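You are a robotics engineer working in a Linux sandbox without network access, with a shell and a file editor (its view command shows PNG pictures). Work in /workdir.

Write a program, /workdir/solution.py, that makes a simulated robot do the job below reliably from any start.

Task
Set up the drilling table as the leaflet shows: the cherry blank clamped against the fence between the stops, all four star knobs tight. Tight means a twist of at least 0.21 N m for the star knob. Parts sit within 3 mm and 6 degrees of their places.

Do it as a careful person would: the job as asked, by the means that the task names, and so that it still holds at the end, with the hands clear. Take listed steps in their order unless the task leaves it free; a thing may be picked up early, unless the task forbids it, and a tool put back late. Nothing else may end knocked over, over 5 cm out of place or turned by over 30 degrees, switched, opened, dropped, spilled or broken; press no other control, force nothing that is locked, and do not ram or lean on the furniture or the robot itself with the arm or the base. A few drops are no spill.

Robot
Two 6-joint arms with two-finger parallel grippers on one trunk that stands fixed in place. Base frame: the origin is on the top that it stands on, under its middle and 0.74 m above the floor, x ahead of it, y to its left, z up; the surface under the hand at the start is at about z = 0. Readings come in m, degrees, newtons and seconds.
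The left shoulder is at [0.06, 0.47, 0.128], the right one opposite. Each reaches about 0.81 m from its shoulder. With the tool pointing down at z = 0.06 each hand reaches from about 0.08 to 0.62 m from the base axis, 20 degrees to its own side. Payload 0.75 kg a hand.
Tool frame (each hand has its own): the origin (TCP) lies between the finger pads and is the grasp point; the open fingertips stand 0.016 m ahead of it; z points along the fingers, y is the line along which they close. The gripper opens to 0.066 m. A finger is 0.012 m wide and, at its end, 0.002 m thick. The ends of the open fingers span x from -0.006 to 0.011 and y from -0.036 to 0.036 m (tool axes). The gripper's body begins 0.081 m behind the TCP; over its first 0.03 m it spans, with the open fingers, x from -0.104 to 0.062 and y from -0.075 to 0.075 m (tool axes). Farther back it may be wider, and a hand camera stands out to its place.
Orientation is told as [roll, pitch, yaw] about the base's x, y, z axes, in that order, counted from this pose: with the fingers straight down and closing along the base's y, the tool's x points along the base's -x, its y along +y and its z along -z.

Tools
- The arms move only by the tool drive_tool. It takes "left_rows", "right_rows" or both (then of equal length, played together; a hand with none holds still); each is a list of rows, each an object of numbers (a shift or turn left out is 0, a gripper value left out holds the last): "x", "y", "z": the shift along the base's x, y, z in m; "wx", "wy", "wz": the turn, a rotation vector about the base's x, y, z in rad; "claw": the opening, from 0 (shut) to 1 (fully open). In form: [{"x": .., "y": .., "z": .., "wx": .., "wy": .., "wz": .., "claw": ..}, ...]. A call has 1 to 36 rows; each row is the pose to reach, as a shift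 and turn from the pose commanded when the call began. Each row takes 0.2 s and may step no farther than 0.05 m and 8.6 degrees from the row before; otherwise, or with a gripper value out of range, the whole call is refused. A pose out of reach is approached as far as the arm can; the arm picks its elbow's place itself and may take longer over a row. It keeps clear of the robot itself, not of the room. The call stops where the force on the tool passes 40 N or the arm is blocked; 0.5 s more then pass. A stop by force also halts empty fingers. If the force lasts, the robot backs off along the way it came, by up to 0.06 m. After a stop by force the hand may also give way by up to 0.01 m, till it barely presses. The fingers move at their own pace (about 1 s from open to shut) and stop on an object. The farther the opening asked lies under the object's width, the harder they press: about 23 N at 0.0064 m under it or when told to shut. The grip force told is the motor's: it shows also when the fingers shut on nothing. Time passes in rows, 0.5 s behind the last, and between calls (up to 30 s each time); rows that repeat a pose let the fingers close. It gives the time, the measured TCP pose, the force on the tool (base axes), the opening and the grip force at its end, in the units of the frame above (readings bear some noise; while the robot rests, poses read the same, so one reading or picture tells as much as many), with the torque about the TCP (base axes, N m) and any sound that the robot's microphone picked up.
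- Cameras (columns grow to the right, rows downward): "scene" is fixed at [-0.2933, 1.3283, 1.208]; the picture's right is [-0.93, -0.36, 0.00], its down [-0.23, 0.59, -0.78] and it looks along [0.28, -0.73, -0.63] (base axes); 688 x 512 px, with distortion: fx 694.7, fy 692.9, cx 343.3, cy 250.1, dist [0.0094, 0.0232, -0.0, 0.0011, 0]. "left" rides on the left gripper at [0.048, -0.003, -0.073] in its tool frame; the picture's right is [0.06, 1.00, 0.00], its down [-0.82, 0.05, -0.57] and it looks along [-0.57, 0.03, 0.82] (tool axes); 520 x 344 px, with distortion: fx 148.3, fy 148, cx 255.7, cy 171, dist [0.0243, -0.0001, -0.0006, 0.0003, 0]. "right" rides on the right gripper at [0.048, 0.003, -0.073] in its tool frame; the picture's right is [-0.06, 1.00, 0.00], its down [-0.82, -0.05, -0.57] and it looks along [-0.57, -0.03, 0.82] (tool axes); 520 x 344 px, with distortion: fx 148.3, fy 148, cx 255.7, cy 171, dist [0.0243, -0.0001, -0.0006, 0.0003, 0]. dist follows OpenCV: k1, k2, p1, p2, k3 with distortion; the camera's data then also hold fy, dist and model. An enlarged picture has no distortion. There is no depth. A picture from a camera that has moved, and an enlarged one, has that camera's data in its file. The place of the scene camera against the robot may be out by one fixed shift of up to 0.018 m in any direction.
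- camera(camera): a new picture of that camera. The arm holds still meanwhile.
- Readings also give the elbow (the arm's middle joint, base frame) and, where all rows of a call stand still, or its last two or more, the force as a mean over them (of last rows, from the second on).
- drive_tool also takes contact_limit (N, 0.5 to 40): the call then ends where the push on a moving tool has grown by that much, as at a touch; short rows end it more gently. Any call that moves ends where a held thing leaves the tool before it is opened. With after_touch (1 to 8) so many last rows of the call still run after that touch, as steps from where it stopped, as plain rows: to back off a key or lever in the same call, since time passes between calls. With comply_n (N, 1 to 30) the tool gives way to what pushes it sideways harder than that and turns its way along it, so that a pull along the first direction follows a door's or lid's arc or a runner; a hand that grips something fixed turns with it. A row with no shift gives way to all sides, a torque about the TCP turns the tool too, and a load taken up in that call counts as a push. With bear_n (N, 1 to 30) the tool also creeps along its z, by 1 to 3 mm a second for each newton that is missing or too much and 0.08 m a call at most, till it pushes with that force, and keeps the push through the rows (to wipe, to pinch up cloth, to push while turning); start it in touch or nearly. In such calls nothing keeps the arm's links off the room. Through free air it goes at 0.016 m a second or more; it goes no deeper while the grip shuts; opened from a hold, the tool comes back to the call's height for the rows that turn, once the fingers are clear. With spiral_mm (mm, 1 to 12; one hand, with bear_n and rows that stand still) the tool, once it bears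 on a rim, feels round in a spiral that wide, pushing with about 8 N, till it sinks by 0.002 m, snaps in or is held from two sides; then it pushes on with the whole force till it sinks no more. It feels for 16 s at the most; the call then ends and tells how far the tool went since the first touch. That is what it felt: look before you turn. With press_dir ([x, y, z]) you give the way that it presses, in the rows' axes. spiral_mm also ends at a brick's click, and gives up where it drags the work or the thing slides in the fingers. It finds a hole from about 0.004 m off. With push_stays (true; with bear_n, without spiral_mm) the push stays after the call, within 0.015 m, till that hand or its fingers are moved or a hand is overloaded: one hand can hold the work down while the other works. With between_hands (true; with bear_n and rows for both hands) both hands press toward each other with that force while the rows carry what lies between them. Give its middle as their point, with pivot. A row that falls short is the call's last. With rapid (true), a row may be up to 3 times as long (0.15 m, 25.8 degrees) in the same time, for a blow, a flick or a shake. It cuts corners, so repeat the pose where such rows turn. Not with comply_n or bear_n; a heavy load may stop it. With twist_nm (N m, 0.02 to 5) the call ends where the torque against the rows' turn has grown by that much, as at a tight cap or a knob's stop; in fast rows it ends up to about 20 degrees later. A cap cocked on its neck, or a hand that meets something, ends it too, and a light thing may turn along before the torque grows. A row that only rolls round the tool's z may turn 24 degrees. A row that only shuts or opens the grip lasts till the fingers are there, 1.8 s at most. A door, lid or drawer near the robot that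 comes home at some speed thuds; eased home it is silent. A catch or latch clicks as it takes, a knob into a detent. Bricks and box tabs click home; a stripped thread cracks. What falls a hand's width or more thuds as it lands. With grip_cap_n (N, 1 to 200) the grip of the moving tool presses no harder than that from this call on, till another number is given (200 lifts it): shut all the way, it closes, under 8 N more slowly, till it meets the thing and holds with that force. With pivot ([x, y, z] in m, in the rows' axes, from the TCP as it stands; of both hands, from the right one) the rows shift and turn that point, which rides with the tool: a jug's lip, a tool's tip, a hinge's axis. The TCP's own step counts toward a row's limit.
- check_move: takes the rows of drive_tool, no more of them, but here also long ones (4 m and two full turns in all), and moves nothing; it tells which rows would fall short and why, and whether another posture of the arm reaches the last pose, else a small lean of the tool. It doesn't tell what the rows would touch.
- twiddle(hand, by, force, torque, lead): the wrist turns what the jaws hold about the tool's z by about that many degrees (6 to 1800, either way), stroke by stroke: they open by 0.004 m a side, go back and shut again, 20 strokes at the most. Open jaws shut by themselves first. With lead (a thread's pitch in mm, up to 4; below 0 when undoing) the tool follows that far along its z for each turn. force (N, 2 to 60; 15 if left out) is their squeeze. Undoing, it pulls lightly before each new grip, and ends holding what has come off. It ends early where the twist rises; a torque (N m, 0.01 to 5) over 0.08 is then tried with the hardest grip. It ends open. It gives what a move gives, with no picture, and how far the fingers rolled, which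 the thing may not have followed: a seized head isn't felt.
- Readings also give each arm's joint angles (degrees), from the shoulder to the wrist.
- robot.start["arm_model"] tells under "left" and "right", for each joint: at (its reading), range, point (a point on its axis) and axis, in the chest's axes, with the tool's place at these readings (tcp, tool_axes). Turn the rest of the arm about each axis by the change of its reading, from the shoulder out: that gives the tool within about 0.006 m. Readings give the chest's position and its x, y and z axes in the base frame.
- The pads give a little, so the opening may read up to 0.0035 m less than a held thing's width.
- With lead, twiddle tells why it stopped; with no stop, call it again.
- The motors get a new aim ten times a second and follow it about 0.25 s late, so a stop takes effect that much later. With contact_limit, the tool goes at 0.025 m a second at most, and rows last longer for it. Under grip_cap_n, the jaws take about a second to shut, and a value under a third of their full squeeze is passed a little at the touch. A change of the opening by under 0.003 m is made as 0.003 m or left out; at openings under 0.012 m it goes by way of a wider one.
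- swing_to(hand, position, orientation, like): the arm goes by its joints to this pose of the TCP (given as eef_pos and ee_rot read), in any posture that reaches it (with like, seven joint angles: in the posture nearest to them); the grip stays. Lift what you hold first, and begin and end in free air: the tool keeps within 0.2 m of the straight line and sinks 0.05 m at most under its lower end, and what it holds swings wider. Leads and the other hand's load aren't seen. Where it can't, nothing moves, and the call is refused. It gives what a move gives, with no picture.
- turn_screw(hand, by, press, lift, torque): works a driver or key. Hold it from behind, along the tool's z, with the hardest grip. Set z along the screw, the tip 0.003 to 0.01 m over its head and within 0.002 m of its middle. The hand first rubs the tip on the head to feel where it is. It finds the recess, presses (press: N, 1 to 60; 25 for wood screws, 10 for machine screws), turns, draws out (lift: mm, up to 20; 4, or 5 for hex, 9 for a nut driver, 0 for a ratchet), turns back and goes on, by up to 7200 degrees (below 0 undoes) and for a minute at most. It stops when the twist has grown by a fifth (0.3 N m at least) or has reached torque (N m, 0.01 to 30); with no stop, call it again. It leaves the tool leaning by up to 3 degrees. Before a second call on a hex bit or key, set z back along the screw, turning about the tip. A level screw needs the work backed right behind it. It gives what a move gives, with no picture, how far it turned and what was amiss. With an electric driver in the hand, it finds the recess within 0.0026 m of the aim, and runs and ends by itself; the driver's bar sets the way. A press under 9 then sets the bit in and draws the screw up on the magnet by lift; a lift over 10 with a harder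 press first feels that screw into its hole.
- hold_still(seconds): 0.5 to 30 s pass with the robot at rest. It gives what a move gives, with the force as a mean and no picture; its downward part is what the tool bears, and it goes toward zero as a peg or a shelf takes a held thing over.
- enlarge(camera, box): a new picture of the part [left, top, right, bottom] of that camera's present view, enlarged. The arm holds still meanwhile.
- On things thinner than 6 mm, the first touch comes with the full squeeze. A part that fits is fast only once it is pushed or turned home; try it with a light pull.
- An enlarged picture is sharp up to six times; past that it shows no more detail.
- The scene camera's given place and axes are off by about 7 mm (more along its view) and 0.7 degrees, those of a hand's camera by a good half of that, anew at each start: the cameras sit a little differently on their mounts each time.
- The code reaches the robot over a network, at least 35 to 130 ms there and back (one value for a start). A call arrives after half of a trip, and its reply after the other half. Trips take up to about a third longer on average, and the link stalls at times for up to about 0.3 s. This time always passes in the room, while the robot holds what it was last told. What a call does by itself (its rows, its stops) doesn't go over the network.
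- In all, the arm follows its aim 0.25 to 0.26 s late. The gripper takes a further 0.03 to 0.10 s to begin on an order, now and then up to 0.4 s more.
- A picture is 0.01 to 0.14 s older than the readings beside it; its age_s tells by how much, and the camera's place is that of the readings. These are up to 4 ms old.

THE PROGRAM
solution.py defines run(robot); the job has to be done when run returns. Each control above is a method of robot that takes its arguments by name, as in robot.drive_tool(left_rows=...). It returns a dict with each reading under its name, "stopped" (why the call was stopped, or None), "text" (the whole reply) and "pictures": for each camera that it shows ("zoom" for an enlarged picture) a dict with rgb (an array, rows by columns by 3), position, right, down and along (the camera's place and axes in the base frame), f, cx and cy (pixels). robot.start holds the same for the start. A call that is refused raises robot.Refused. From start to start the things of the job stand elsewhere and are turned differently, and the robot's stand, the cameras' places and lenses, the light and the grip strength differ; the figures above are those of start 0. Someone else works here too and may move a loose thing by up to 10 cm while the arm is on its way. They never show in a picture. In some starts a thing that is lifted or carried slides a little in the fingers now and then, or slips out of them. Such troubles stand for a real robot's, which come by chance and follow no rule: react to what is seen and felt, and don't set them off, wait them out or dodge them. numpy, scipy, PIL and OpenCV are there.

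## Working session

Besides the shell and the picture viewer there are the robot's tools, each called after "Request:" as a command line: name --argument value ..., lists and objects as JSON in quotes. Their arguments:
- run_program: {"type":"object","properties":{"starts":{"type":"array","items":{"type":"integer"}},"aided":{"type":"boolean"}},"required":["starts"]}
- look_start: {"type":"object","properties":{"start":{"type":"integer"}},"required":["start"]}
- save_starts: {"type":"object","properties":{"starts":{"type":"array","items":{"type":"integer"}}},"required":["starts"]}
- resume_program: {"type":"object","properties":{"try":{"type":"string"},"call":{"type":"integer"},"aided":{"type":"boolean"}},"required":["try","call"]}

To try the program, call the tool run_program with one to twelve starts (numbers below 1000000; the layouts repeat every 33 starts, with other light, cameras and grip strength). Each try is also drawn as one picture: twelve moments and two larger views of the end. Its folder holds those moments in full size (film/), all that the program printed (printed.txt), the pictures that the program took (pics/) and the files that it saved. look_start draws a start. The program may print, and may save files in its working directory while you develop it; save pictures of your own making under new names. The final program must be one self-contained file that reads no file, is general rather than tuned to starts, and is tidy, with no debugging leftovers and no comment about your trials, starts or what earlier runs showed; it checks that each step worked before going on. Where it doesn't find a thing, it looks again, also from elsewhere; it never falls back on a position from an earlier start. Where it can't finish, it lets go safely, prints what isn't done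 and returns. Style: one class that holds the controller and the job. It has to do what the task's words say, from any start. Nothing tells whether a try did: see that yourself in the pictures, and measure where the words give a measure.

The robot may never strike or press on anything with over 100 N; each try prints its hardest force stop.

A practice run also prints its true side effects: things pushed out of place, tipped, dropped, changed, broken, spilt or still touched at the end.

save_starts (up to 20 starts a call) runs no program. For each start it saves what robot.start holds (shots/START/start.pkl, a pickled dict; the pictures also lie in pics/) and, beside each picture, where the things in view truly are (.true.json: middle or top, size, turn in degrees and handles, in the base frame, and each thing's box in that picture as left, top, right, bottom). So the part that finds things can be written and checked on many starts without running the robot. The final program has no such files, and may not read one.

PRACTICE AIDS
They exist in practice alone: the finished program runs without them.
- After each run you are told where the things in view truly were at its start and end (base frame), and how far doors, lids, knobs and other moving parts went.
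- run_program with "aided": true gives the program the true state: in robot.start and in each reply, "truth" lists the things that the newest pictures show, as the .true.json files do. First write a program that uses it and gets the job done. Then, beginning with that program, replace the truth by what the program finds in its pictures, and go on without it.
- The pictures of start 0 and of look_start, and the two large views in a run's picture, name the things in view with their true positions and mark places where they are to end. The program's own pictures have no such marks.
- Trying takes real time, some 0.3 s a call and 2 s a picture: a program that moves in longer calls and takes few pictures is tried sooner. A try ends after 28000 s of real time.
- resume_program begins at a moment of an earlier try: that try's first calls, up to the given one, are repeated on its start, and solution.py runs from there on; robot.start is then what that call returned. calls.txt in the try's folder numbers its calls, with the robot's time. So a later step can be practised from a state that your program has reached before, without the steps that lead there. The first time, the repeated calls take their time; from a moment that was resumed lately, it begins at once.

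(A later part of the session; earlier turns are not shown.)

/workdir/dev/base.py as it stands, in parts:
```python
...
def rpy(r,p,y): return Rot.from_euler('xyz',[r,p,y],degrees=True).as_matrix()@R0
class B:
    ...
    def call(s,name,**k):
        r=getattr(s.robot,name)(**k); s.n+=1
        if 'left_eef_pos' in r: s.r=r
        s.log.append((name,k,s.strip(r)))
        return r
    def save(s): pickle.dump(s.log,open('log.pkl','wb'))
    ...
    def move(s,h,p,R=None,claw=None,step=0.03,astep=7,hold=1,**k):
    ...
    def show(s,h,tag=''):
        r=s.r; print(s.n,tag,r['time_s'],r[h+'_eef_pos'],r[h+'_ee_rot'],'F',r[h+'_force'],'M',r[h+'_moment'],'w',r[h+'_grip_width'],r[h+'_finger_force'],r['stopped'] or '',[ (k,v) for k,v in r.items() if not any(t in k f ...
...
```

View /workdir/v/m1.png

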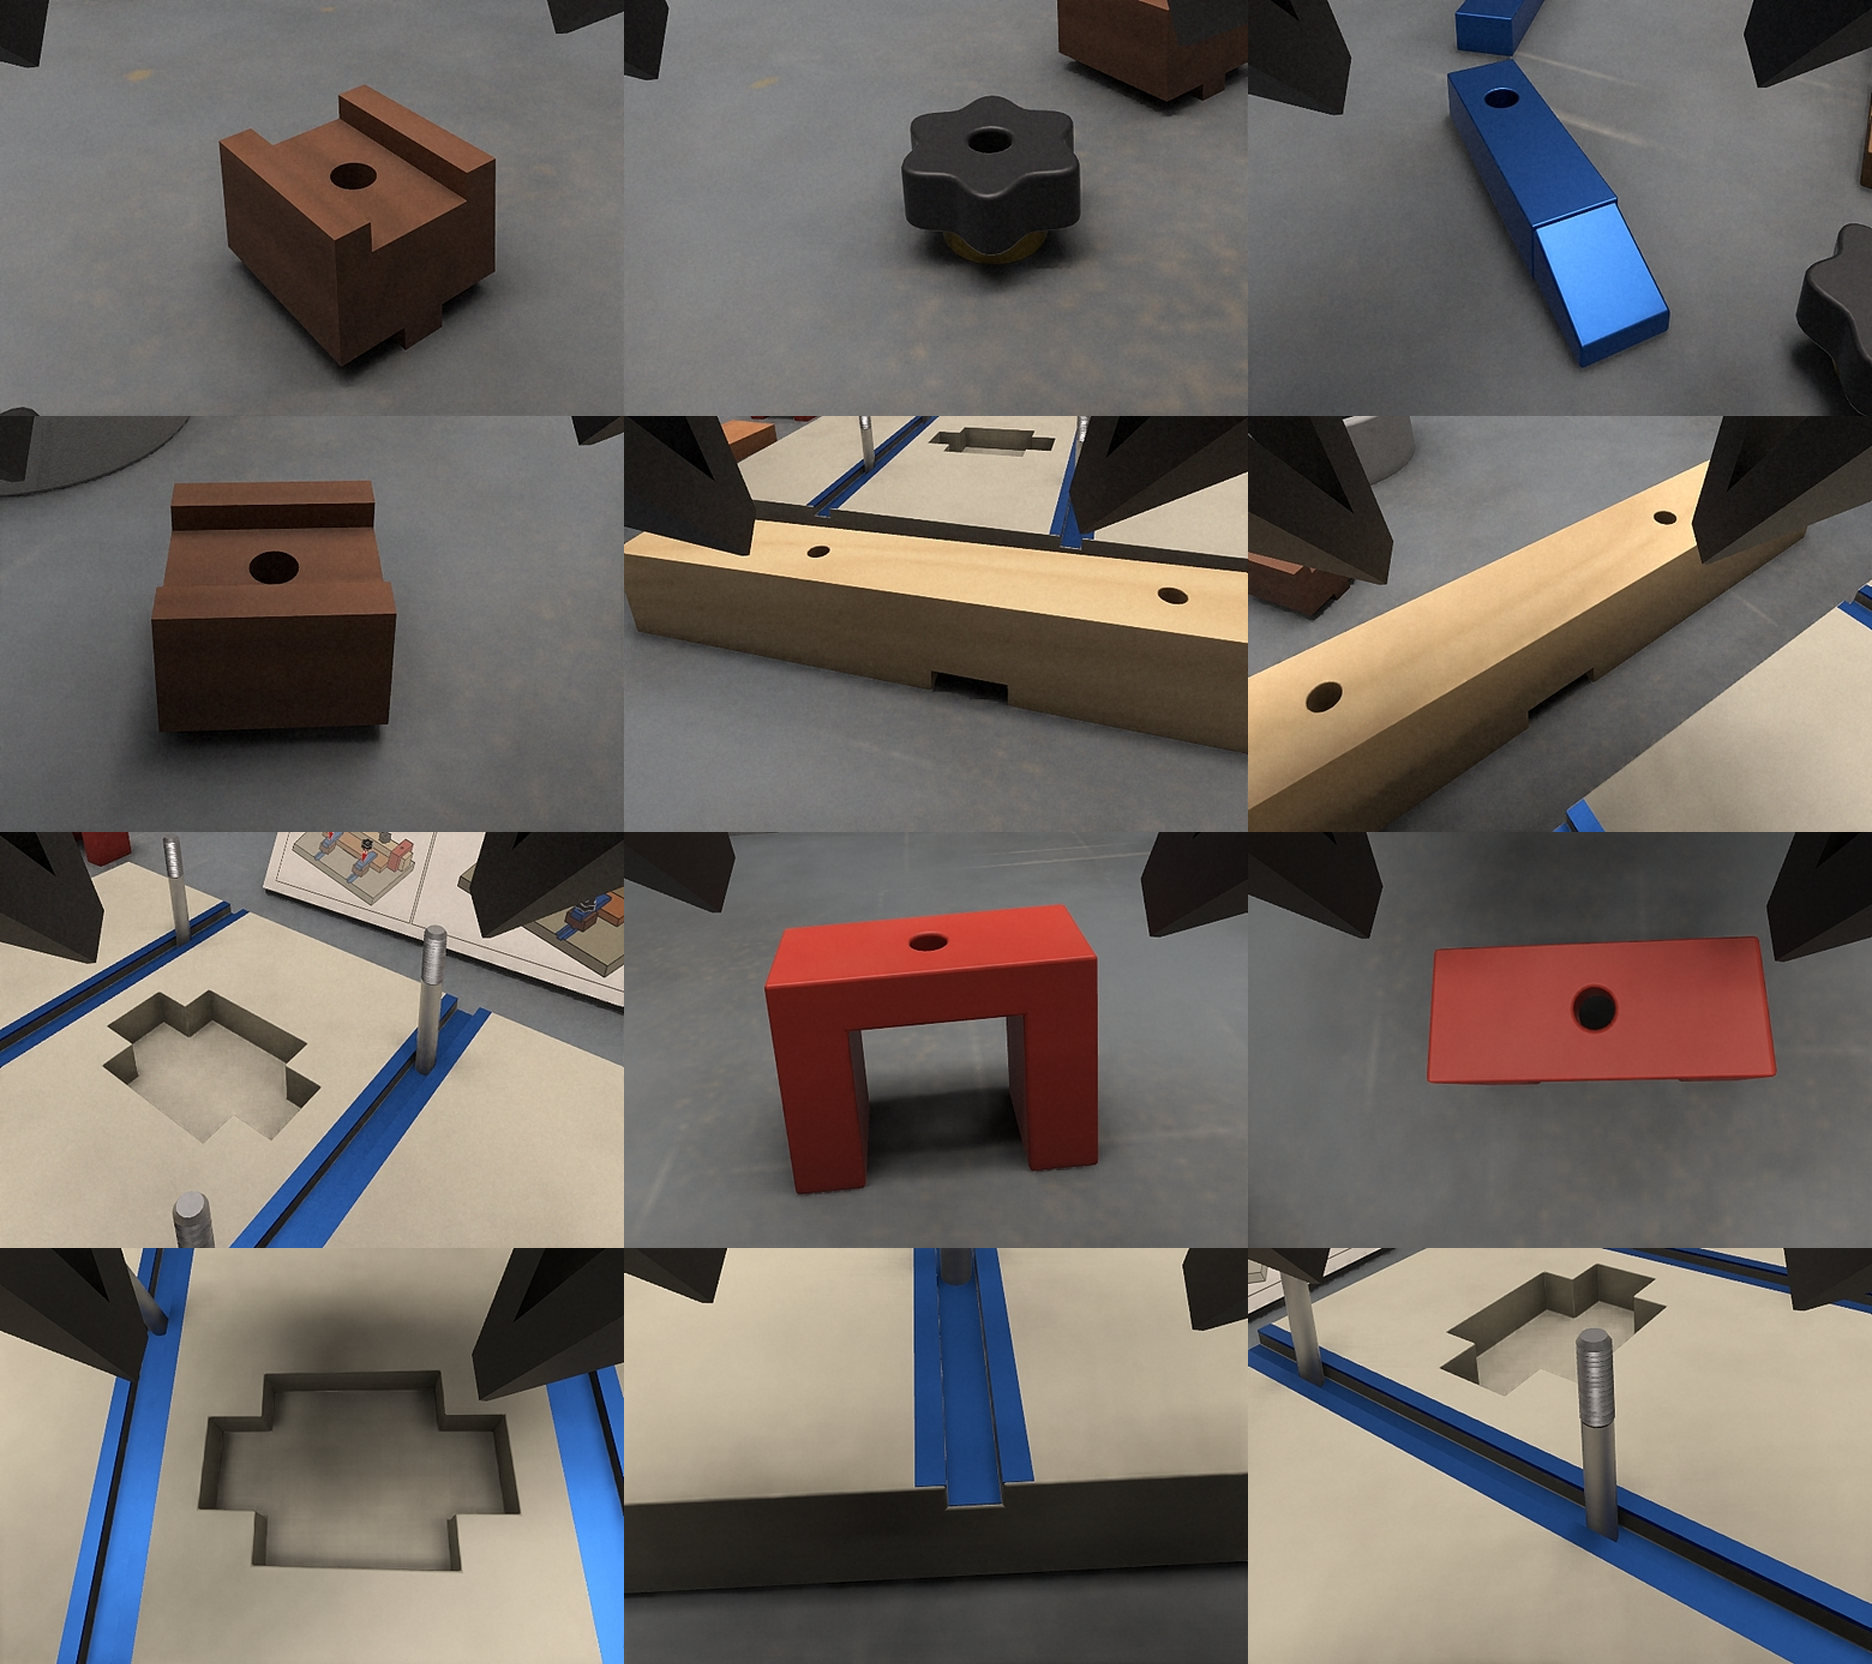

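```bash
cd /workdir; cat > dev/kin.py <<'E'
import numpy as np
from scipy.spatial.transform import Rotation as Rot
IDX=[0,1,3,4,5,6]
def rotm(a,t):
    K=np.array([[0,-a[2],a[1]],[a[2],0,-a[0]],[-a[1],a[0],0]]); return np.eye(3)+np.sin(t)*K+(1-np.cos(t))*K@K
class Kin:
    def __init__(s,start,h):
        m=start['arm_model'][h]; c=np.array(start['chest position'])
        s.q0=np.radians(np.array(m['at'])[IDX]); s.pt=np.array(m['point'])[IDX]+c; s.ax=np.array(m['axis'])[IDX]; s.ax/=np.linalg.norm(s.ax,axis=1)[:,None]
        s.tcp=np.array(m['tcp'])+c; u,_,v=np.linalg.svd(np.array(m['tool_axes']).T); s.R=u@v
    def fk(s,q,jac=False):
        R=np.eye(3); t=np.zeros(3); A=[];P=[]
        for i in range(6):
            A.append(R@s.ax[i]); P.append(R@s.pt[i]+t)
            Ri=rotm(s.ax[i],q[i]-s.q0[i]); t=t+R@(s.pt[i]-Ri@s.pt[i]); R=R@Ri
        p=R@s.tcp+t
        if jac:
            A=np.array(A);P=np.array(P); return p,R@s.R,np.r_[np.cross(A,p-P).T,A.T]
        return p,R@s.R
    def ik(s,p,R,q):
        q=np.array(q,float)
        for _ in range(30):
            p1,R1,J=s.fk(q,True); e=np.r_[p-p1,Rot.from_matrix(R@R1.T).as_rotvec()]
            if np.abs(e).max()<1e-7: break
            q+=np.clip(np.linalg.solve(J.T@J+1e-6*np.eye(6),J.T@e),-.3,.3)
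        return q
E
cat > dev/a1.py <<'E'
import pickle,sys
sys.path.insert(0,'/workdir/dev')
from kin import *; from base import rpy
np.set_printoptions(precision=2,suppress=True,linewidth=200)
log=pickle.load(open(sys.argv[1]+'/log.pkl','rb'))
st=log[0][2]
for h in ('right','left'):
    K=Kin(st,h); p=np.array(st[h+'_eef_pos']); R=rpy(*st[h+'_ee_rot']); qp=K.q0
    for n,(name,k,r) in enumerate(log):
        if name=='drive_tool' and h+'_rows' in k:
            w=k[h+'_rows'][-1]; p=p+[w.get(a,0) for a in 'xyz']; R=Rot.from_rotvec([w.get('w'+a,0) for a in 'xyz']).as_matrix()@R
            q=np.radians(np.array(r[h+'_joint angles'])[IDX]); qm=K.ik(np.array(r[h+'_eef_pos']),rpy(*r[h+'_ee_rot']),q); qc=K.ik(p,R,q)
            J=K.fk(qm,True)[2]; tau=J.T@np.r_[r[h+'_force'],r[h+'_moment']]
            print(h[0],n,'mv',np.sign(qm-qp).astype(int),'cmd-meas',np.degrees(qc-qm),'tau',tau,'fkerr',np.abs(np.degrees(qm-q)).max().round(2)); qp=qm
E
python3 dev/a1.py runs/005_start0
```

```text
r 2 mv [-1 -1  1 -1 -1 -1] cmd-meas [ 0.79  0.57 -0.17 -2.24 -0.37  2.5 ] tau [ 0.62 -0.29 -3.35 -0.05 -1.6  -0.04] fkerr 0.1
r 3 mv [ 1  1  1 -1 -1  1] cmd-meas [ 1.05  1.93 -0.02 -6.22 -0.29  6.88] tau [ 0.12 -1.54 -2.12 -0.06 -0.48  0.05] fkerr 0.07
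r 6 mv [ 1 -1 -1  1  1 -1] cmd-meas [ 0.76 -0.09 -0.86 -1.45  0.29  1.79] tau [-0.31  2.54  3.12  0.06  0.69 -0.04] fkerr 0.21
r 7 mv [ 1 -1  1 -1  1  1] cmd-meas [ 1.03  0.72  0.25 -1.62  0.07  2.48] tau [ 0.4  -0.42 -2.99 -0.42 -1.75  0.06] fkerr 0.13
r 8 mv [ 1  1  1 -1 -1  1] cmd-meas [ 0.82  2.65 -0.19 -2.13 -0.09  3.09] tau [-0.16 -1.34 -1.96 -0.33 -0.03  0.06] fkerr 0.27
r 11 mv [ 1 -1 -1  1  1 -1] cmd-meas [ 0.25  0.77 -0.76 -0.28 -0.22  0.67] tau [-0.05  1.7   2.18  0.26 -0.02 -0.06] fkerr 0.25
r 12 mv [-1  1 -1  1  1 -1] cmd-meas [ 0.88  0.21  0.04 -0.05 -1.76  0.06] tau [ 0.54  0.5   3.39 -0.91  1.06  0.01] fkerr 0.05
r 13 mv [ 1  1  1  1 -1 -1] cmd-meas [ 0.18  0.49  0.83  0.55 -2.09 -0.79] tau [-0.41 -1.05 -2.03  0.36  0.1   0.02] fkerr 0.14
r 16 mv [-1 -1 -1 -1  1  1] cmd-meas [ 0.48 -0.83 -0.01 -0.11 -1.72  0.01] tau [-0.23  1.09  2.11 -0.85 -0.42  0.01] fkerr 0.09
r 17 mv [ 1  1 -1  1 -1  1] cmd-meas [ 0.52 -0.05 -0.43 -0.89 -1.22  0.8 ] tau [ 0.73  0.73  3.97 -0.67  2.33 -0.  ] fkerr 0.08
r 18 mv [ 1  1  1  1 -1 -1] cmd-meas [ 0.35  0.22  0.73 -0.01 -1.96  0.14] tau [ 0.11 -2.41 -2.74  0.64 -0.24 -0.06] fkerr 0.06
r 21 mv [-1 -1 -1 -1  1  1] cmd-meas [ 0.3  -1.68 -0.29 -0.74 -0.95  0.46] tau [ 0.04  2.88  2.87 -0.69  0.15  0.04] fkerr 0.13
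r 22 mv [ 1  1 -1 -1  1  1] cmd-meas [-0.09  0.7  -1.42  0.25  0.7  -0.21] tau [-1.93  0.92  4.3   0.65  2.64  0.03] fkerr 0.07
r 23 mv [ 1  1  1 -1 -1  1] cmd-meas [-0.46  0.7  -0.56  0.18  0.2   0.11] tau [ 0.54 -2.12 -2.19 -0.56 -0.41 -0.04] fkerr 0.05
r 26 mv [-1  1 -1  1  1 -1] cmd-meas [-0.39 -0.88 -1.19  0.61  0.43 -0.38] tau [-0.48  2.94  3.52  0.78  0.96 -0.02] fkerr 0.09
r 27 mv [-1  1 -1  1  1 -1] cmd-meas [ 0.04 -0.58  0.47 -0.44 -1.38 -0.49] tau [ 2.58  1.9   5.05 -0.09  3.67  0.01] fkerr 0.13
r 28 mv [-1 -1  1 -1 -1 -1] cmd-meas [ 0.12 -2.38  1.55 -0.53 -2.15 -0.61] tau [-1.35 -0.86 -4.41  0.44 -3.37  0.03] fkerr 0.13
r 31 mv [-1 -1 -1 -1  1  1] cmd-meas [ 0.24 -2.82  0.6  -0.51 -1.87 -0.08] tau [-0.15  2.04  0.07 -0.09 -0.9  -0.03] fkerr 0.08
r 32 mv [ 1 -1  1 -1 -1  1] cmd-meas [ 0.24  0.58 -1.1  -0.63  0.41  0.73] tau [-0.6   1.89  5.23  0.38  2.99  0.04] fkerr 0.11
r 33 mv [-1 -1  1  1 -1 -1] cmd-meas [ 0.05  0.01 -0.12 -0.82 -0.1   0.65] tau [ 0.79 -1.81 -2.94 -0.04 -1.31 -0.03] fkerr 0.09
r 36 mv [-1  1  1  1 -1 -1] cmd-meas [-0.02 -0.54  0.05 -0.98 -0.19  0.46] tau [ 0.88 -0.84 -3.24  0.19 -1.85  0.07] fkerr 0.09
r 37 mv [-1 -1  1  1  1  1] cmd-meas [-0.15 -0.59  1.    0.16 -0.33  0.41] tau [ 0.61  0.04 -3.23  0.34 -2.3  -0.03] fkerr 0.09
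l 1 mv [-1 -1  1  1 -1 -1] cmd-meas [-0.04 -0.87  1.32 -0.13 -0.6   0.05] tau [ 0.14 -0.08 -3.71  0.03 -2.52  0.04] fkerr 0.03
l 38 mv [-1  1  1 -1 -1  1] cmd-meas [ 0.46  1.19  0.37 -2.41 -0.4   2.88] tau [ 0.25 -2.41 -2.08 -0.18 -0.31  0.01] fkerr 0.08
l 39 mv [ 1  1  1 -1 -1  1] cmd-meas [ 0.69  1.71 -0.07 -2.46  0.06  2.91] tau [-0.26 -2.44 -2.43 -0.31 -0.33  0.03] fkerr 0.1
l 42 mv [ 1 -1 -1  1  1 -1] cmd-meas [ 0.64 -0.7  -0.78 -1.77  0.5   2.21] tau [-0.3   3.61  3.14  0.3   0.59 -0.03] fkerr 0.07
l 43 mv [-1  1 -1  1  1 -1] cmd-meas [ 0.14  0.88 -0.99 -0.66  0.3  -0.07] tau [0.68 2.72 5.42 0.05 4.73 0.03] fkerr 0.15
l 44 mv [-1  1  1 -1 -1 -1] cmd-meas [ 0.02 -0.77 -0.38 -0.75 -0.09 -0.18] tau [ 0.21 -2.61 -5.21  0.31 -4.01  0.01] fkerr 0.22
l 47 mv [-1 -1 -1 -1  1 -1] cmd-meas [ 0.07 -0.32 -0.23 -0.77 -0.08 -0.04] tau [ 0.48  3.26  5.02  0.1   3.78 -0.02] fkerr 0.12
l 48 mv [ 1  1 -1  1  1  1] cmd-meas [ 0.42 -0.01  1.1  -0.27 -0.28  0.26] tau [-0.19  0.7   1.79 -0.17  2.43  0.01] fkerr 0.93
l 49 mv [ 1  1  1  1 -1  1] cmd-meas [ 0.38 -0.97 -2.17  0.09  1.2   0.34] tau [-0.79 -1.29 -3.91 -0.25 -4.99 -0.04] fkerr 0.06
l 52 mv [ 1 -1 -1  1  1  1] cmd-meas [ 0.21  2.83 -9.96  0.22  5.33  0.51] tau [-0.4  -0.37 -2.53 -0.04 -3.84 -0.01] fkerr 0.15
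l 53 mv [ 1 -1  1 -1 -1  1] cmd-meas [ 0.22 -0.88  0.62  0.07 -0.18  0.55] tau [ 0.55 -0.09 -4.17 -0.34 -2.71  0.01] fkerr 0.04
l 54 mv [ 1  1  1 -1 -1  1] cmd-meas [-0.29  1.49 -0.41  0.02  0.14  0.27] tau [ 0.3  -2.33 -2.22 -0.21 -0.23 -0.01] fkerr 0.09
l 57 mv [-1 -1 -1  1  1 -1] cmd-meas [-0.16 -0.8  -0.81  0.27  0.08 -0.15] tau [ 0.03  3.19  2.53  0.4  -0.07 -0.05] fkerr 0.06
l 58 mv [-1 -1  1  1 -1 -1] cmd-meas [ 0.57 -0.62  0.52 -2.6  -1.34  2.84] tau [ 0.29  0.3  -3.6   0.17 -1.8  -0.03] fkerr 0.16
l 59 mv [ 1  1  1 -1 -1  1] cmd-meas [ 1.    0.99  0.11 -4.22 -0.99  4.47] tau [-0.69 -1.55 -2.79 -0.04 -0.96  0.05] fkerr 0.13
l 62 mv [ 1  1 -1 -1  1  1] cmd-meas [ 1.17  0.5  -0.48 -3.88 -0.8   4.45] tau [-0.85  1.86  3.51 -0.22  1.26  0.02] fkerr 0.11
```

```bash
cd /workdir; cat > dev/e2.py <<'E'
def run(robot):
    b=B(robot)
    b.move('left',[0.25,0.3,0.25],rpy(0,0,0))
    h='right'
    b.move(h,[0.40,-0.03,0.15],rpy(0,0,0)); b.show(h)
    def st(n=1,**k):
        b.call('drive_tool',right_rows=[k]*n); b.show(h,str(k))
    st(); st(); st(5)
    b.call('hold_still',seconds=3); b.show(h,'hold')
    for ax in 'xyz':
        for s in (1,1,1,1,1,1,1,1,-1,-1,-1,-1,-1,-1,-1,-1,-1,-1,-1,-1,1,1,1,1):
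            st(**{ax:0.002*s})
    for ax in ('wx','wy','wz'):
        for s in (1,1,1,1,-1,-1,-1,-1,-1,-1,1,1):
            st(**{ax:0.01*s})
    b.save()
E
cat dev/base.py dev/e2.py > solution.py
```

```text
(no output)
```

Request:
run_program --starts '[0]' --aided true

```text
start 0: the program ran to its end; ended at 99 s after 114 calls; force stops 0; side effects: none; picture: runs/006_start0/film.png
truly, at the start (base frame, m): drilling table middle [0.395, 0.06, 0.044], turned -90.0 degrees; backer insert middle [0.453, 0.463, 0.009], turned -73.0 degrees; maple fence middle [0.224, 0.021, 0.029], turned -87.0 degrees; cherry rail blank middle [0.338, 0.324, 0.01], turned -5.0 degrees; stop block middle [0.535, 0.332, 0.029], turned 1.0 degrees; walnut riser middle [0.413, -0.427, 0.015], turned -55.0 degrees; hold-down arm middle [0.067, -0.151, 0.008], turned 15.0 degrees; stop block middle [0.276, 0.416, 0.029], turned 102.0 degrees; walnut riser middle [0.121, -0.045, 0.015], turned 125.0 degrees; hold-down arm middle [0.134, -0.254, 0.008], turned -128.0 degrees; star knob middle [0.22, -0.263, 0.011], turned -108.0 degrees; star knob middle [0.202, -0.335, 0.011], turned -85.0 degrees; star knob middle [0.288, -0.281, 0.011], turned -71.0 degrees; star knob middle [0.346, -0.376, 0.011], turned -5.0 degrees; drilling table leaflet middle [0.67, -0.041, 0.133], turned -87.0 degrees
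truly, at the end (base frame, m): drilling table middle [0.395, 0.06, 0.044], turned -90.0 degrees; backer insert middle [0.453, 0.463, 0.009], turned -73.0 degrees; maple fence middle [0.224, 0.021, 0.029], turned -87.0 degrees; cherry rail blank middle [0.338, 0.324, 0.01], turned -5.0 degrees; stop block middle [0.535, 0.332, 0.029], turned 1.0 degrees; walnut riser middle [0.413, -0.427, 0.015], turned -55.0 degrees; hold-down arm middle [0.067, -0.151, 0.008], turned 15.0 degrees; stop block middle [0.276, 0.416, 0.029], turned 102.0 degrees; walnut riser middle [0.121, -0.045, 0.015], turned 125.0 degrees; hold-down arm middle [0.134, -0.254, 0.008], turned -128.0 degrees; star knob middle [0.22, -0.263, 0.011], turned -108.0 degrees; star knob middle [0.202, -0.335, 0.011], turned -85.0 degrees; star knob middle [0.288, -0.281, 0.011], turned -71.0 degrees; star knob middle [0.346, -0.376, 0.011], turned -5.0 degrees; drilling table leaflet middle [0.67, -0.041, 0.133], turned -87.0 degrees
.066 0.0  []
95 {'wy': -0.01} 82.9 [0.3988, -0.0333, 0.1444] [-0.1, 1.9, -0.3] F [8.7, 11.1, 7.2] M [-0.19, 0.24, 0.01] w 0.066 0.0  []
96 {'wy': -0.01} 83.7 [0.3991, -0.0339, 0.1395] [-0.4, 1.8, -0.3] F [12.2, 14.5, 6.0] M [-0.18, 0.28, 0.06] w 0.066 0.0  []
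97 {'wy': -0.01} 84.6 [0.3995, -0.0339, 0.1366] [-0.7, 1.5, -0.2] F [13.8, 17.3, 5.4] M [-0.13, 0.2, 0.02] w 0.066 0.1  []
98 {'wy': -0.01} 85.4 [0.4, -0.0339, 0.1312] [-1.0, 1.3, -0.2] F [17.9, 22.6, 4.3] M [-0.18, 0.26, 0.04] w 0.066 0.0  []
99 {'wy': -0.01} 86.2 [0.4002, -0.0344, 0.1284] [-1.4, 0.6, -0.3] F [18.6, 22.8, 5.2] M [-0.15, 0.22, 0.04] w 0.066 0.0  []
100 {'wy': -0.01} 87.0 [0.3994, -0.0342, 0.1293] [-1.6, 0.1, -0.2] F [12.7, 17.4, 2.3] M [-0.11, 0.15, 0.03] w 0.066 0.2  []
101 {'wy': 0.01} 88.0 [0.3982, -0.0338, 0.1342] [-1.3, 0.2, -0.2] F [-5.9, -6.9, -4.9] M [0.1, -0.19, 0.0] w 0.066 0.1  []
102 {'wy': 0.01} 88.8 [0.3971, -0.0332, 0.1385] [-1.0, 0.4, -0.2] F [-10.6, -14.4, -7.4] M [0.17, -0.21, -0.06] w 0.066 0.0  []
103 {'wz': 0.01} 89.7 [0.3979, -0.0329, 0.1383] [-0.6, 0.5, 0.5] F [11.1, 16.0, 4.7] M [-0.17, 0.19, 0.02] w 0.066 0.0  []
104 {'wz': 0.01} 90.5 [0.3979, -0.0335, 0.1376] [-0.8, 0.6, 1.0] F [-8.8, -12.3, -6.5] M [0.18, -0.2, -0.02] w 0.066 0.0  []
105 {'wz': 0.01} 91.3 [0.3984, -0.0333, 0.1374] [-0.7, 0.4, 1.4] F [13.4, 16.6, 6.5] M [-0.17, 0.27, 0.0] w 0.066 0.0  []
106 {'wz': 0.01} 92.1 [0.3979, -0.034, 0.1381] [-0.9, 0.6, 2.0] F [-11.2, -15.1, -8.7] M [0.17, -0.22, -0.05] w 0.066 0.0  []
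107 {'wz': -0.01} 92.8 [0.398, -0.0331, 0.1351] [-0.7, 0.6, 1.7] F [14.0, 19.0, 6.2] M [-0.27, 0.1, -0.03] w 0.066 0.2  []
108 {'wz': -0.01} 93.6 [0.3978, -0.0342, 0.1377] [-0.9, 0.8, 1.5] F [-10.2, -13.3, -7.3] M [0.16, -0.18, 0.04] w 0.066 0.1  []
109 {'wz': -0.01} 94.4 [0.398, -0.0344, 0.1379] [-1.0, 0.7, 0.8] F [0.3, -0.8, -0.8] M [-0.11, 0.15, 0.04] w 0.066 0.0  []
110 {'wz': -0.01} 95.2 [0.3982, -0.0344, 0.1381] [-1.0, 0.6, 0.4] F [-7.4, -11.0, -5.4] M [0.05, 0.03, 0.02] w 0.066 0.0  []
111 {'wz': -0.01} 96.0 [0.3984, -0.0343, 0.1383] [-1.0, 0.5, -0.5] F [-8.5, -12.4, -5.6] M [0.11, 0.03, 0.03] w 0.066 0.0  []
112 {'wz': -0.01} 96.9 [0.3981, -0.0339, 0.1366] [-0.9, 0.5, -0.9] F [-8.0, -9.5, -5.7] M [0.12, -0.19, 0.05] w 0.066 0.0  []
113 {'wz': 0.01} 97.7 [0.3982, -0.0342, 0.1373] [-1.0, 0.5, -0.6] F [-9.8, -11.0, -6.2] M [0.09, 0.04, 0.01] w 0.066 0.1  []
114 {'wz': 0.01} 98.5 [0.3985, -0.0335, 0.1355] [-0.7, 0.5, -0.3] F [13.1, 18.5, 6.1] M [-0.26, 0.12, -0.05] w 0.066 0.0  []
```

```bash
cd /workdir; head -84 runs/006_start0/printed.txt | cut -c1-125
```

```text
2  4.8 [0.3991, -0.0341, 0.1471] [-0.1, 0.2, 0.0] F [-15.9, -21.9, -8.3] M [0.25, -0.11, 0.04] w 0.066 0.0  []
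3 {} 5.5 [0.3991, -0.034, 0.1472] [-0.1, 0.1, 0.0] F [-15.0, -20.9, -8.4] M [0.25, -0.15, 0.04] w 0.066 0.0  [('left_mean for
4 {} 6.4 [0.3991, -0.0339, 0.1473] [0.0, 0.1, 0.1] F [-14.0, -18.6, -6.1] M [0.27, -0.13, 0.04] w 0.066 0.1  [('left_mean for
5 {} 8.0 [0.3991, -0.0337, 0.1474] [0.0, 0.1, 0.1] F [-12.3, -16.8, -5.8] M [0.2, -0.12, 0.03] w 0.066 0.0  [('left_mean forc
6 hold 11.6 [0.3991, -0.0332, 0.1477] [0.0, 0.1, 0.1] F [-10.1, -12.0, -4.1] M [0.18, -0.09, 0.02] w 0.066 0.1  [('left_mean 
7 {'x': 0.002} 12.5 [0.3992, -0.0329, 0.1467] [-0.1, 0.2, 0.1] F [-16.0, -21.1, -8.1] M [0.24, -0.14, 0.01] w 0.066 0.1  []
8 {'x': 0.002} 13.2 [0.4001, -0.0314, 0.1471] [-0.1, 0.1, 0.1] F [-17.1, -20.8, -6.9] M [0.26, -0.16, -0.02] w 0.066 0.0  []
9 {'x': 0.002} 14.0 [0.402, -0.0312, 0.1469] [-0.1, 0.1, 0.0] F [-16.4, -20.9, -8.4] M [0.25, -0.13, -0.01] w 0.066 0.1  []
10 {'x': 0.002} 14.8 [0.4041, -0.0308, 0.1463] [-0.1, 0.2, 0.0] F [-17.1, -20.7, -7.0] M [0.21, -0.14, 0.02] w 0.066 0.1  []
11 {'x': 0.002} 15.6 [0.4061, -0.0309, 0.1467] [-0.1, 0.2, 0.1] F [-16.3, -19.6, -7.1] M [0.21, -0.14, -0.03] w 0.066 0.1  []
12 {'x': 0.002} 16.5 [0.4079, -0.03, 0.148] [0.0, 0.1, 0.1] F [-15.2, -17.7, -5.7] M [0.25, -0.13, -0.04] w 0.066 0.1  []
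13 {'x': 0.002} 17.3 [0.4105, -0.0301, 0.1476] [0.0, 0.1, 0.1] F [-12.1, -15.2, -4.0] M [0.23, -0.18, -0.03] w 0.066 0.0  []
14 {'x': 0.002} 18.1 [0.4118, -0.0306, 0.1472] [-0.1, 0.2, 0.1] F [-10.8, -12.6, -3.9] M [0.26, -0.16, -0.05] w 0.066 0.0  []
15 {'x': -0.002} 18.8 [0.4117, -0.0308, 0.147] [-0.1, 0.2, 0.1] F [-1.8, -1.5, 0.8] M [-0.01, 0.05, -0.05] w 0.066 0.1  []
16 {'x': -0.002} 19.6 [0.4114, -0.0315, 0.1446] [-0.3, 0.3, 0.1] F [7.6, 8.5, 4.3] M [-0.18, 0.22, 0.02] w 0.066 0.1  []
17 {'x': -0.002} 20.4 [0.4104, -0.0317, 0.1393] [-0.7, 0.6, 0.1] F [10.0, 12.4, 4.8] M [-0.22, 0.19, 0.05] w 0.066 0.1  []
18 {'x': -0.002} 21.2 [0.4085, -0.0315, 0.1342] [-1.1, 0.9, 0.1] F [14.9, 17.3, 5.1] M [-0.18, 0.19, 0.05] w 0.066 0.0  []
19 {'x': -0.002} 22.0 [0.4069, -0.0315, 0.1294] [-1.5, 1.2, 0.1] F [17.8, 21.7, 4.4] M [-0.17, 0.22, 0.0] w 0.066 0.0  []
20 {'x': -0.002} 22.8 [0.4048, -0.0314, 0.1281] [-1.6, 1.3, 0.0] F [19.2, 23.6, 5.0] M [-0.19, 0.21, 0.04] w 0.066 0.1  []
21 {'x': -0.002} 23.6 [0.403, -0.032, 0.1289] [-1.5, 1.2, 0.0] F [19.8, 23.1, 4.7] M [-0.16, 0.14, 0.04] w 0.066 0.0  []
22 {'x': -0.002} 24.4 [0.4003, -0.031, 0.129] [-1.6, 1.3, 0.0] F [19.1, 22.9, 6.2] M [-0.23, 0.19, 0.03] w 0.066 0.0  []
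23 {'x': -0.002} 25.1 [0.3987, -0.0314, 0.1289] [-1.6, 1.3, 0.0] F [18.1, 24.5, 5.8] M [-0.24, 0.18, 0.03] w 0.066 0.0  []
24 {'x': -0.002} 25.9 [0.3968, -0.0317, 0.1293] [-1.6, 1.3, 0.0] F [18.4, 24.5, 5.6] M [-0.21, 0.19, 0.04] w 0.066 0.1  []
25 {'x': -0.002} 26.7 [0.3943, -0.0313, 0.1302] [-1.5, 1.2, 0.1] F [18.4, 23.6, 4.9] M [-0.19, 0.18, 0.05] w 0.066 0.0  []
26 {'x': -0.002} 27.5 [0.3923, -0.0314, 0.1296] [-1.5, 1.2, 0.1] F [17.3, 23.1, 5.1] M [-0.19, 0.17, 0.03] w 0.066 0.0  []
27 {'x': 0.002} 28.3 [0.3922, -0.0312, 0.1298] [-1.5, 1.2, 0.1] F [8.1, 10.4, -0.4] M [0.04, 0.0, 0.01] w 0.066 0.0  []
28 {'x': 0.002} 29.1 [0.3926, -0.0311, 0.1307] [-1.5, 1.2, 0.1] F [-5.9, -6.8, -7.1] M [0.18, -0.07, -0.02] w 0.066 0.1  []
29 {'x': 0.002} 29.9 [0.3942, -0.0306, 0.1368] [-1.0, 0.8, 0.1] F [-10.2, -12.8, -8.2] M [0.23, -0.15, 0.0] w 0.066 0.0  []
30 {'x': 0.002} 30.8 [0.3967, -0.0311, 0.1404] [-0.7, 0.6, 0.1] F [-11.5, -15.4, -7.3] M [0.24, -0.14, -0.03] w 0.066 0.1  []
31 {'y': 0.002} 31.6 [0.3978, -0.0298, 0.1471] [-0.1, 0.1, 0.1] F [-16.5, -20.7, -6.5] M [0.24, -0.1, 0.01] w 0.066 0.0  []
32 {'y': 0.002} 32.4 [0.399, -0.0284, 0.1478] [-0.1, 0.1, 0.0] F [-15.4, -21.1, -8.0] M [0.22, -0.16, 0.04] w 0.066 0.0  []
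33 {'y': 0.002} 33.1 [0.3993, -0.0271, 0.1475] [-0.1, 0.1, 0.1] F [-14.8, -20.4, -7.8] M [0.26, -0.15, 0.06] w 0.066 0.0  []
34 {'y': 0.002} 33.9 [0.3997, -0.0252, 0.147] [-0.1, 0.1, 0.1] F [-14.3, -20.3, -7.0] M [0.26, -0.14, 0.05] w 0.066 0.0  []
35 {'y': 0.002} 34.7 [0.3993, -0.0228, 0.1476] [-0.1, 0.2, 0.1] F [-13.2, -17.6, -6.2] M [0.23, -0.21, 0.04] w 0.066 0.1  []
36 {'y': 0.002} 35.5 [0.3994, -0.0202, 0.1477] [0.0, 0.1, 0.1] F [-9.5, -12.1, -2.4] M [0.26, -0.14, 0.06] w 0.066 0.1  []
37 {'y': 0.002} 36.3 [0.3991, -0.0198, 0.147] [-0.1, 0.1, 0.1] F [-9.0, -11.8, -2.4] M [0.2, -0.1, 0.08] w 0.066 0.0  []
38 {'y': 0.002} 37.1 [0.3993, -0.0187, 0.146] [-0.1, 0.2, 0.1] F [-4.1, -6.9, -1.3] M [0.19, -0.06, 0.04] w 0.066 0.0  []
39 {'y': -0.002} 37.9 [0.3992, -0.0186, 0.1459] [-0.2, 0.2, 0.1] F [0.6, 0.7, 1.6] M [-0.14, 0.21, 0.03] w 0.066 0.1  []
40 {'y': -0.002} 38.6 [0.3978, -0.0205, 0.128] [-1.6, 1.3, 0.1] F [13.9, 19.5, 2.7] M [-0.22, 0.17, 0.0] w 0.066 0.1  []
41 {'y': -0.002} 39.4 [0.3967, -0.022, 0.1288] [-1.6, 1.2, 0.1] F [15.9, 22.7, 5.0] M [-0.19, 0.16, -0.03] w 0.066 0.1  []
42 {'y': -0.002} 40.2 [0.3969, -0.0235, 0.1285] [-1.6, 1.2, 0.1] F [16.9, 24.2, 5.2] M [-0.21, 0.19, -0.01] w 0.066 0.1  []
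43 {'y': -0.002} 41.0 [0.3968, -0.0259, 0.1286] [-1.6, 1.2, 0.1] F [17.7, 25.0, 4.6] M [-0.2, 0.17, -0.04] w 0.066 0.0  []
44 {'y': -0.002} 41.8 [0.397, -0.0277, 0.1284] [-1.6, 1.2, 0.1] F [17.9, 24.6, 5.6] M [-0.22, 0.2, 0.0] w 0.066 0.0  []
45 {'y': -0.002} 42.6 [0.3972, -0.0302, 0.1283] [-1.6, 1.2, 0.1] F [18.5, 24.4, 5.3] M [-0.18, 0.17, 0.0] w 0.066 0.0  []
46 {'y': -0.002} 43.4 [0.3973, -0.0319, 0.1284] [-1.6, 1.2, 0.0] F [18.0, 24.2, 5.6] M [-0.22, 0.22, 0.0] w 0.066 0.0  []
47 {'y': -0.002} 44.1 [0.398, -0.034, 0.1288] [-1.6, 1.2, 0.0] F [18.7, 24.1, 5.6] M [-0.21, 0.18, -0.01] w 0.066 0.0  []
48 {'y': -0.002} 44.9 [0.3983, -0.0367, 0.1284] [-1.6, 1.2, 0.0] F [18.0, 23.8, 4.4] M [-0.16, 0.16, -0.04] w 0.066 0.0  []
49 {'y': -0.002} 45.7 [0.3979, -0.0389, 0.1298] [-1.5, 1.2, 0.0] F [17.1, 23.4, 5.5] M [-0.22, 0.17, -0.04] w 0.066 0.0  []
50 {'y': -0.002} 46.5 [0.3982, -0.0403, 0.1293] [-1.5, 1.2, 0.0] F [18.5, 23.2, 5.2] M [-0.25, 0.15, -0.06] w 0.066 0.0  []
51 {'y': 0.002} 47.3 [0.3982, -0.0404, 0.131] [-1.5, 1.2, 0.0] F [-6.0, -6.9, -7.0] M [0.2, -0.17, 0.02] w 0.066 0.1  []
52 {'y': 0.002} 48.4 [0.3989, -0.0396, 0.1342] [-1.1, 0.9, 0.0] F [-0.1, 0.4, -2.4] M [-0.03, 0.05, 0.0] w 0.066 0.0  []
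53 {'y': 0.002} 49.1 [0.3996, -0.0377, 0.1404] [-0.6, 0.5, 0.0] F [-11.0, -14.9, -7.1] M [0.24, -0.19, 0.03] w 0.066 0.1  []
54 {'y': 0.002} 50.1 [0.3989, -0.035, 0.1475] [0.0, 0.0, 0.0] F [-16.2, -22.4, -9.1] M [0.19, -0.19, 0.0] w 0.066 0.0  []
55 {'z': 0.002} 50.9 [0.3992, -0.0346, 0.1495] [0.0, 0.0, 0.0] F [-16.0, -20.5, -9.0] M [0.22, -0.16, 0.04] w 0.066 0.1  []
56 {'z': 0.002} 51.8 [0.3992, -0.0344, 0.1514] [0.0, 0.0, 0.0] F [-16.4, -21.1, -8.3] M [0.21, -0.18, 0.0] w 0.066 0.0  []
57 {'z': 0.002} 52.6 [0.3992, -0.0343, 0.1517] [0.0, 0.0, 0.0] F [-7.5, -9.8, -3.3] M [0.27, -0.14, 0.03] w 0.066 0.0  []
58 {'z': 0.002} 53.4 [0.3988, -0.0349, 0.155] [0.0, 0.0, 0.0] F [-16.2, -20.1, -7.6] M [0.2, -0.16, 0.03] w 0.066 0.1  []
59 {'z': 0.002} 54.1 [0.3988, -0.0349, 0.1576] [0.0, 0.0, 0.0] F [-15.8, -21.1, -8.8] M [0.22, -0.16, -0.01] w 0.066 0.0  []
60 {'z': 0.002} 54.9 [0.3986, -0.0351, 0.1578] [0.0, 0.0, 0.0] F [-9.2, -12.8, -5.2] M [0.21, -0.16, 0.03] w 0.066 0.1  []
61 {'z': 0.002} 55.7 [0.3992, -0.0344, 0.1615] [0.0, 0.0, 0.0] F [-16.2, -20.5, -8.6] M [0.24, -0.16, 0.02] w 0.066 0.0  []
62 {'z': 0.002} 56.5 [0.399, -0.0348, 0.163] [0.0, 0.0, 0.0] F [-15.2, -22.2, -8.5] M [0.2, -0.16, 0.03] w 0.066 0.1  []
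63 {'z': -0.002} 57.3 [0.3991, -0.0345, 0.1628] [0.1, -0.1, 0.0] F [1.7, 2.4, 4.3] M [-0.23, 0.18, 0.01] w 0.066 0.0  []
64 {'z': -0.002} 58.1 [0.3992, -0.0338, 0.1592] [0.1, 0.0, 0.0] F [6.6, 8.5, 6.0] M [-0.19, 0.15, 0.0] w 0.066 0.1  []
65 {'z': -0.002} 58.9 [0.3994, -0.0336, 0.1585] [0.1, 0.0, 0.0] F [5.2, 5.8, 5.6] M [-0.2, 0.2, 0.0] w 0.066 0.0  []
66 {'z': -0.002} 59.6 [0.3993, -0.0335, 0.1552] [0.0, 0.0, 0.0] F [8.2, 9.6, 7.0] M [-0.25, 0.17, 0.04] w 0.066 0.1  []
67 {'z': -0.002} 60.4 [0.3995, -0.0333, 0.1518] [-0.1, 0.1, 0.0] F [9.1, 10.0, 5.4] M [-0.22, 0.16, 0.0] w 0.066 0.2  []
68 {'z': -0.002} 61.2 [0.3991, -0.034, 0.1436] [-0.6, 0.5, 0.0] F [11.5, 14.9, 6.1] M [-0.22, 0.22, -0.02] w 0.066 0.0  []
69 {'z': -0.002} 62.0 [0.399, -0.0339, 0.1416] [-0.6, 0.5, 0.0] F [12.8, 15.4, 5.8] M [-0.23, 0.15, 0.01] w 0.066 0.1  []
70 {'z': -0.002} 62.8 [0.3989, -0.0337, 0.1383] [-0.7, 0.6, 0.0] F [2.7, 3.9, 1.0] M [-0.15, 0.07, -0.01] w 0.066 0.0  []
71 {'z': -0.002} 63.5 [0.3987, -0.034, 0.1339] [-0.9, 0.7, 0.1] F [15.4, 18.7, 5.4] M [-0.21, 0.12, 0.02] w 0.066 0.0  []
72 {'z': -0.002} 64.3 [0.3988, -0.0339, 0.1338] [-0.9, 0.7, 0.1] F [7.4, 10.0, 3.4] M [-0.25, 0.18, 0.01] w 0.066 0.0  []
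73 {'z': -0.002} 65.1 [0.3993, -0.0336, 0.1326] [-0.7, 0.6, 0.1] F [13.3, 17.0, 5.6] M [-0.23, 0.18, 0.04] w 0.066 0.0  []
74 {'z': -0.002} 65.9 [0.3993, -0.0333, 0.1284] [-0.9, 0.7, 0.1] F [15.2, 18.6, 5.7] M [-0.18, 0.19, 0.01] w 0.066 0.0  []
75 {'z': 0.002} 66.8 [0.3992, -0.0334, 0.1284] [-0.9, 0.7, 0.1] F [3.3, 2.8, -1.4] M [0.2, -0.16, 0.0] w 0.066 0.0  []
76 {'z': 0.002} 67.7 [0.3982, -0.0348, 0.1285] [-1.2, 1.0, 0.1] F [-6.3, -7.1, -6.3] M [0.21, -0.14, 0.0] w 0.066 0.0  []
77 {'z': 0.002} 68.5 [0.3981, -0.0347, 0.1306] [-1.2, 0.9, 0.0] F [-8.0, -8.3, -7.3] M [0.24, -0.17, 0.05] w 0.066 0.0  []
78 {'z': 0.002} 69.2 [0.3981, -0.0345, 0.1334] [-1.1, 0.9, 0.0] F [-8.6, -11.3, -7.7] M [0.21, -0.19, 0.02] w 0.066 0.1  []
79 {'wx': 0.01} 70.1 [0.3984, -0.0333, 0.1355] [-0.6, 0.7, 0.1] F [14.4, 17.6, 5.9] M [-0.3, 0.13, 0.0] w 0.066 0.1  []
80 {'wx': 0.01} 70.9 [0.398, -0.0325, 0.1294] [-0.3, 0.9, 0.1] F [17.6, 23.7, 5.4] M [-0.24, 0.11, -0.02] w 0.066 0.2  []
81 {'wx': 0.01} 71.7 [0.3981, -0.033, 0.1294] [0.3, 1.0, 0.0] F [19.2, 23.1, 5.5] M [-0.24, 0.1, -0.01] w 0.066 0.1  []
82 {'wx': 0.01} 72.5 [0.3982, -0.0333, 0.1293] [0.7, 1.1, 0.0] F [16.6, 22.1, 4.9] M [-0.26, 0.11, -0.03] w 0.066 0.1  []
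83 {'wx': -0.01} 73.3 [0.3984, -0.035, 0.1293] [0.3, 1.0, -0.1] F [-5.0, -6.8, -6.9] M [0.24, -0.16, 0.0] w 0.066 0.1  []
84 {'wx': -0.01} 74.2 [0.3993, -0.0351, 0.1363] [0.3, 0.7, -0.1] F [-10.1, -11.6, -6.4] M [0.27, -0.15, 0.03] w 0.066 0.0  []
85 {'wx': -0.01} 75.0 [0.3994, -0.0357, 0.1446] [0.3, 0.4, -0.1] F [-14.7, -18.9, -9.2] M [0.25, -0.07, 0.07] w 0.066 0.2  []
```

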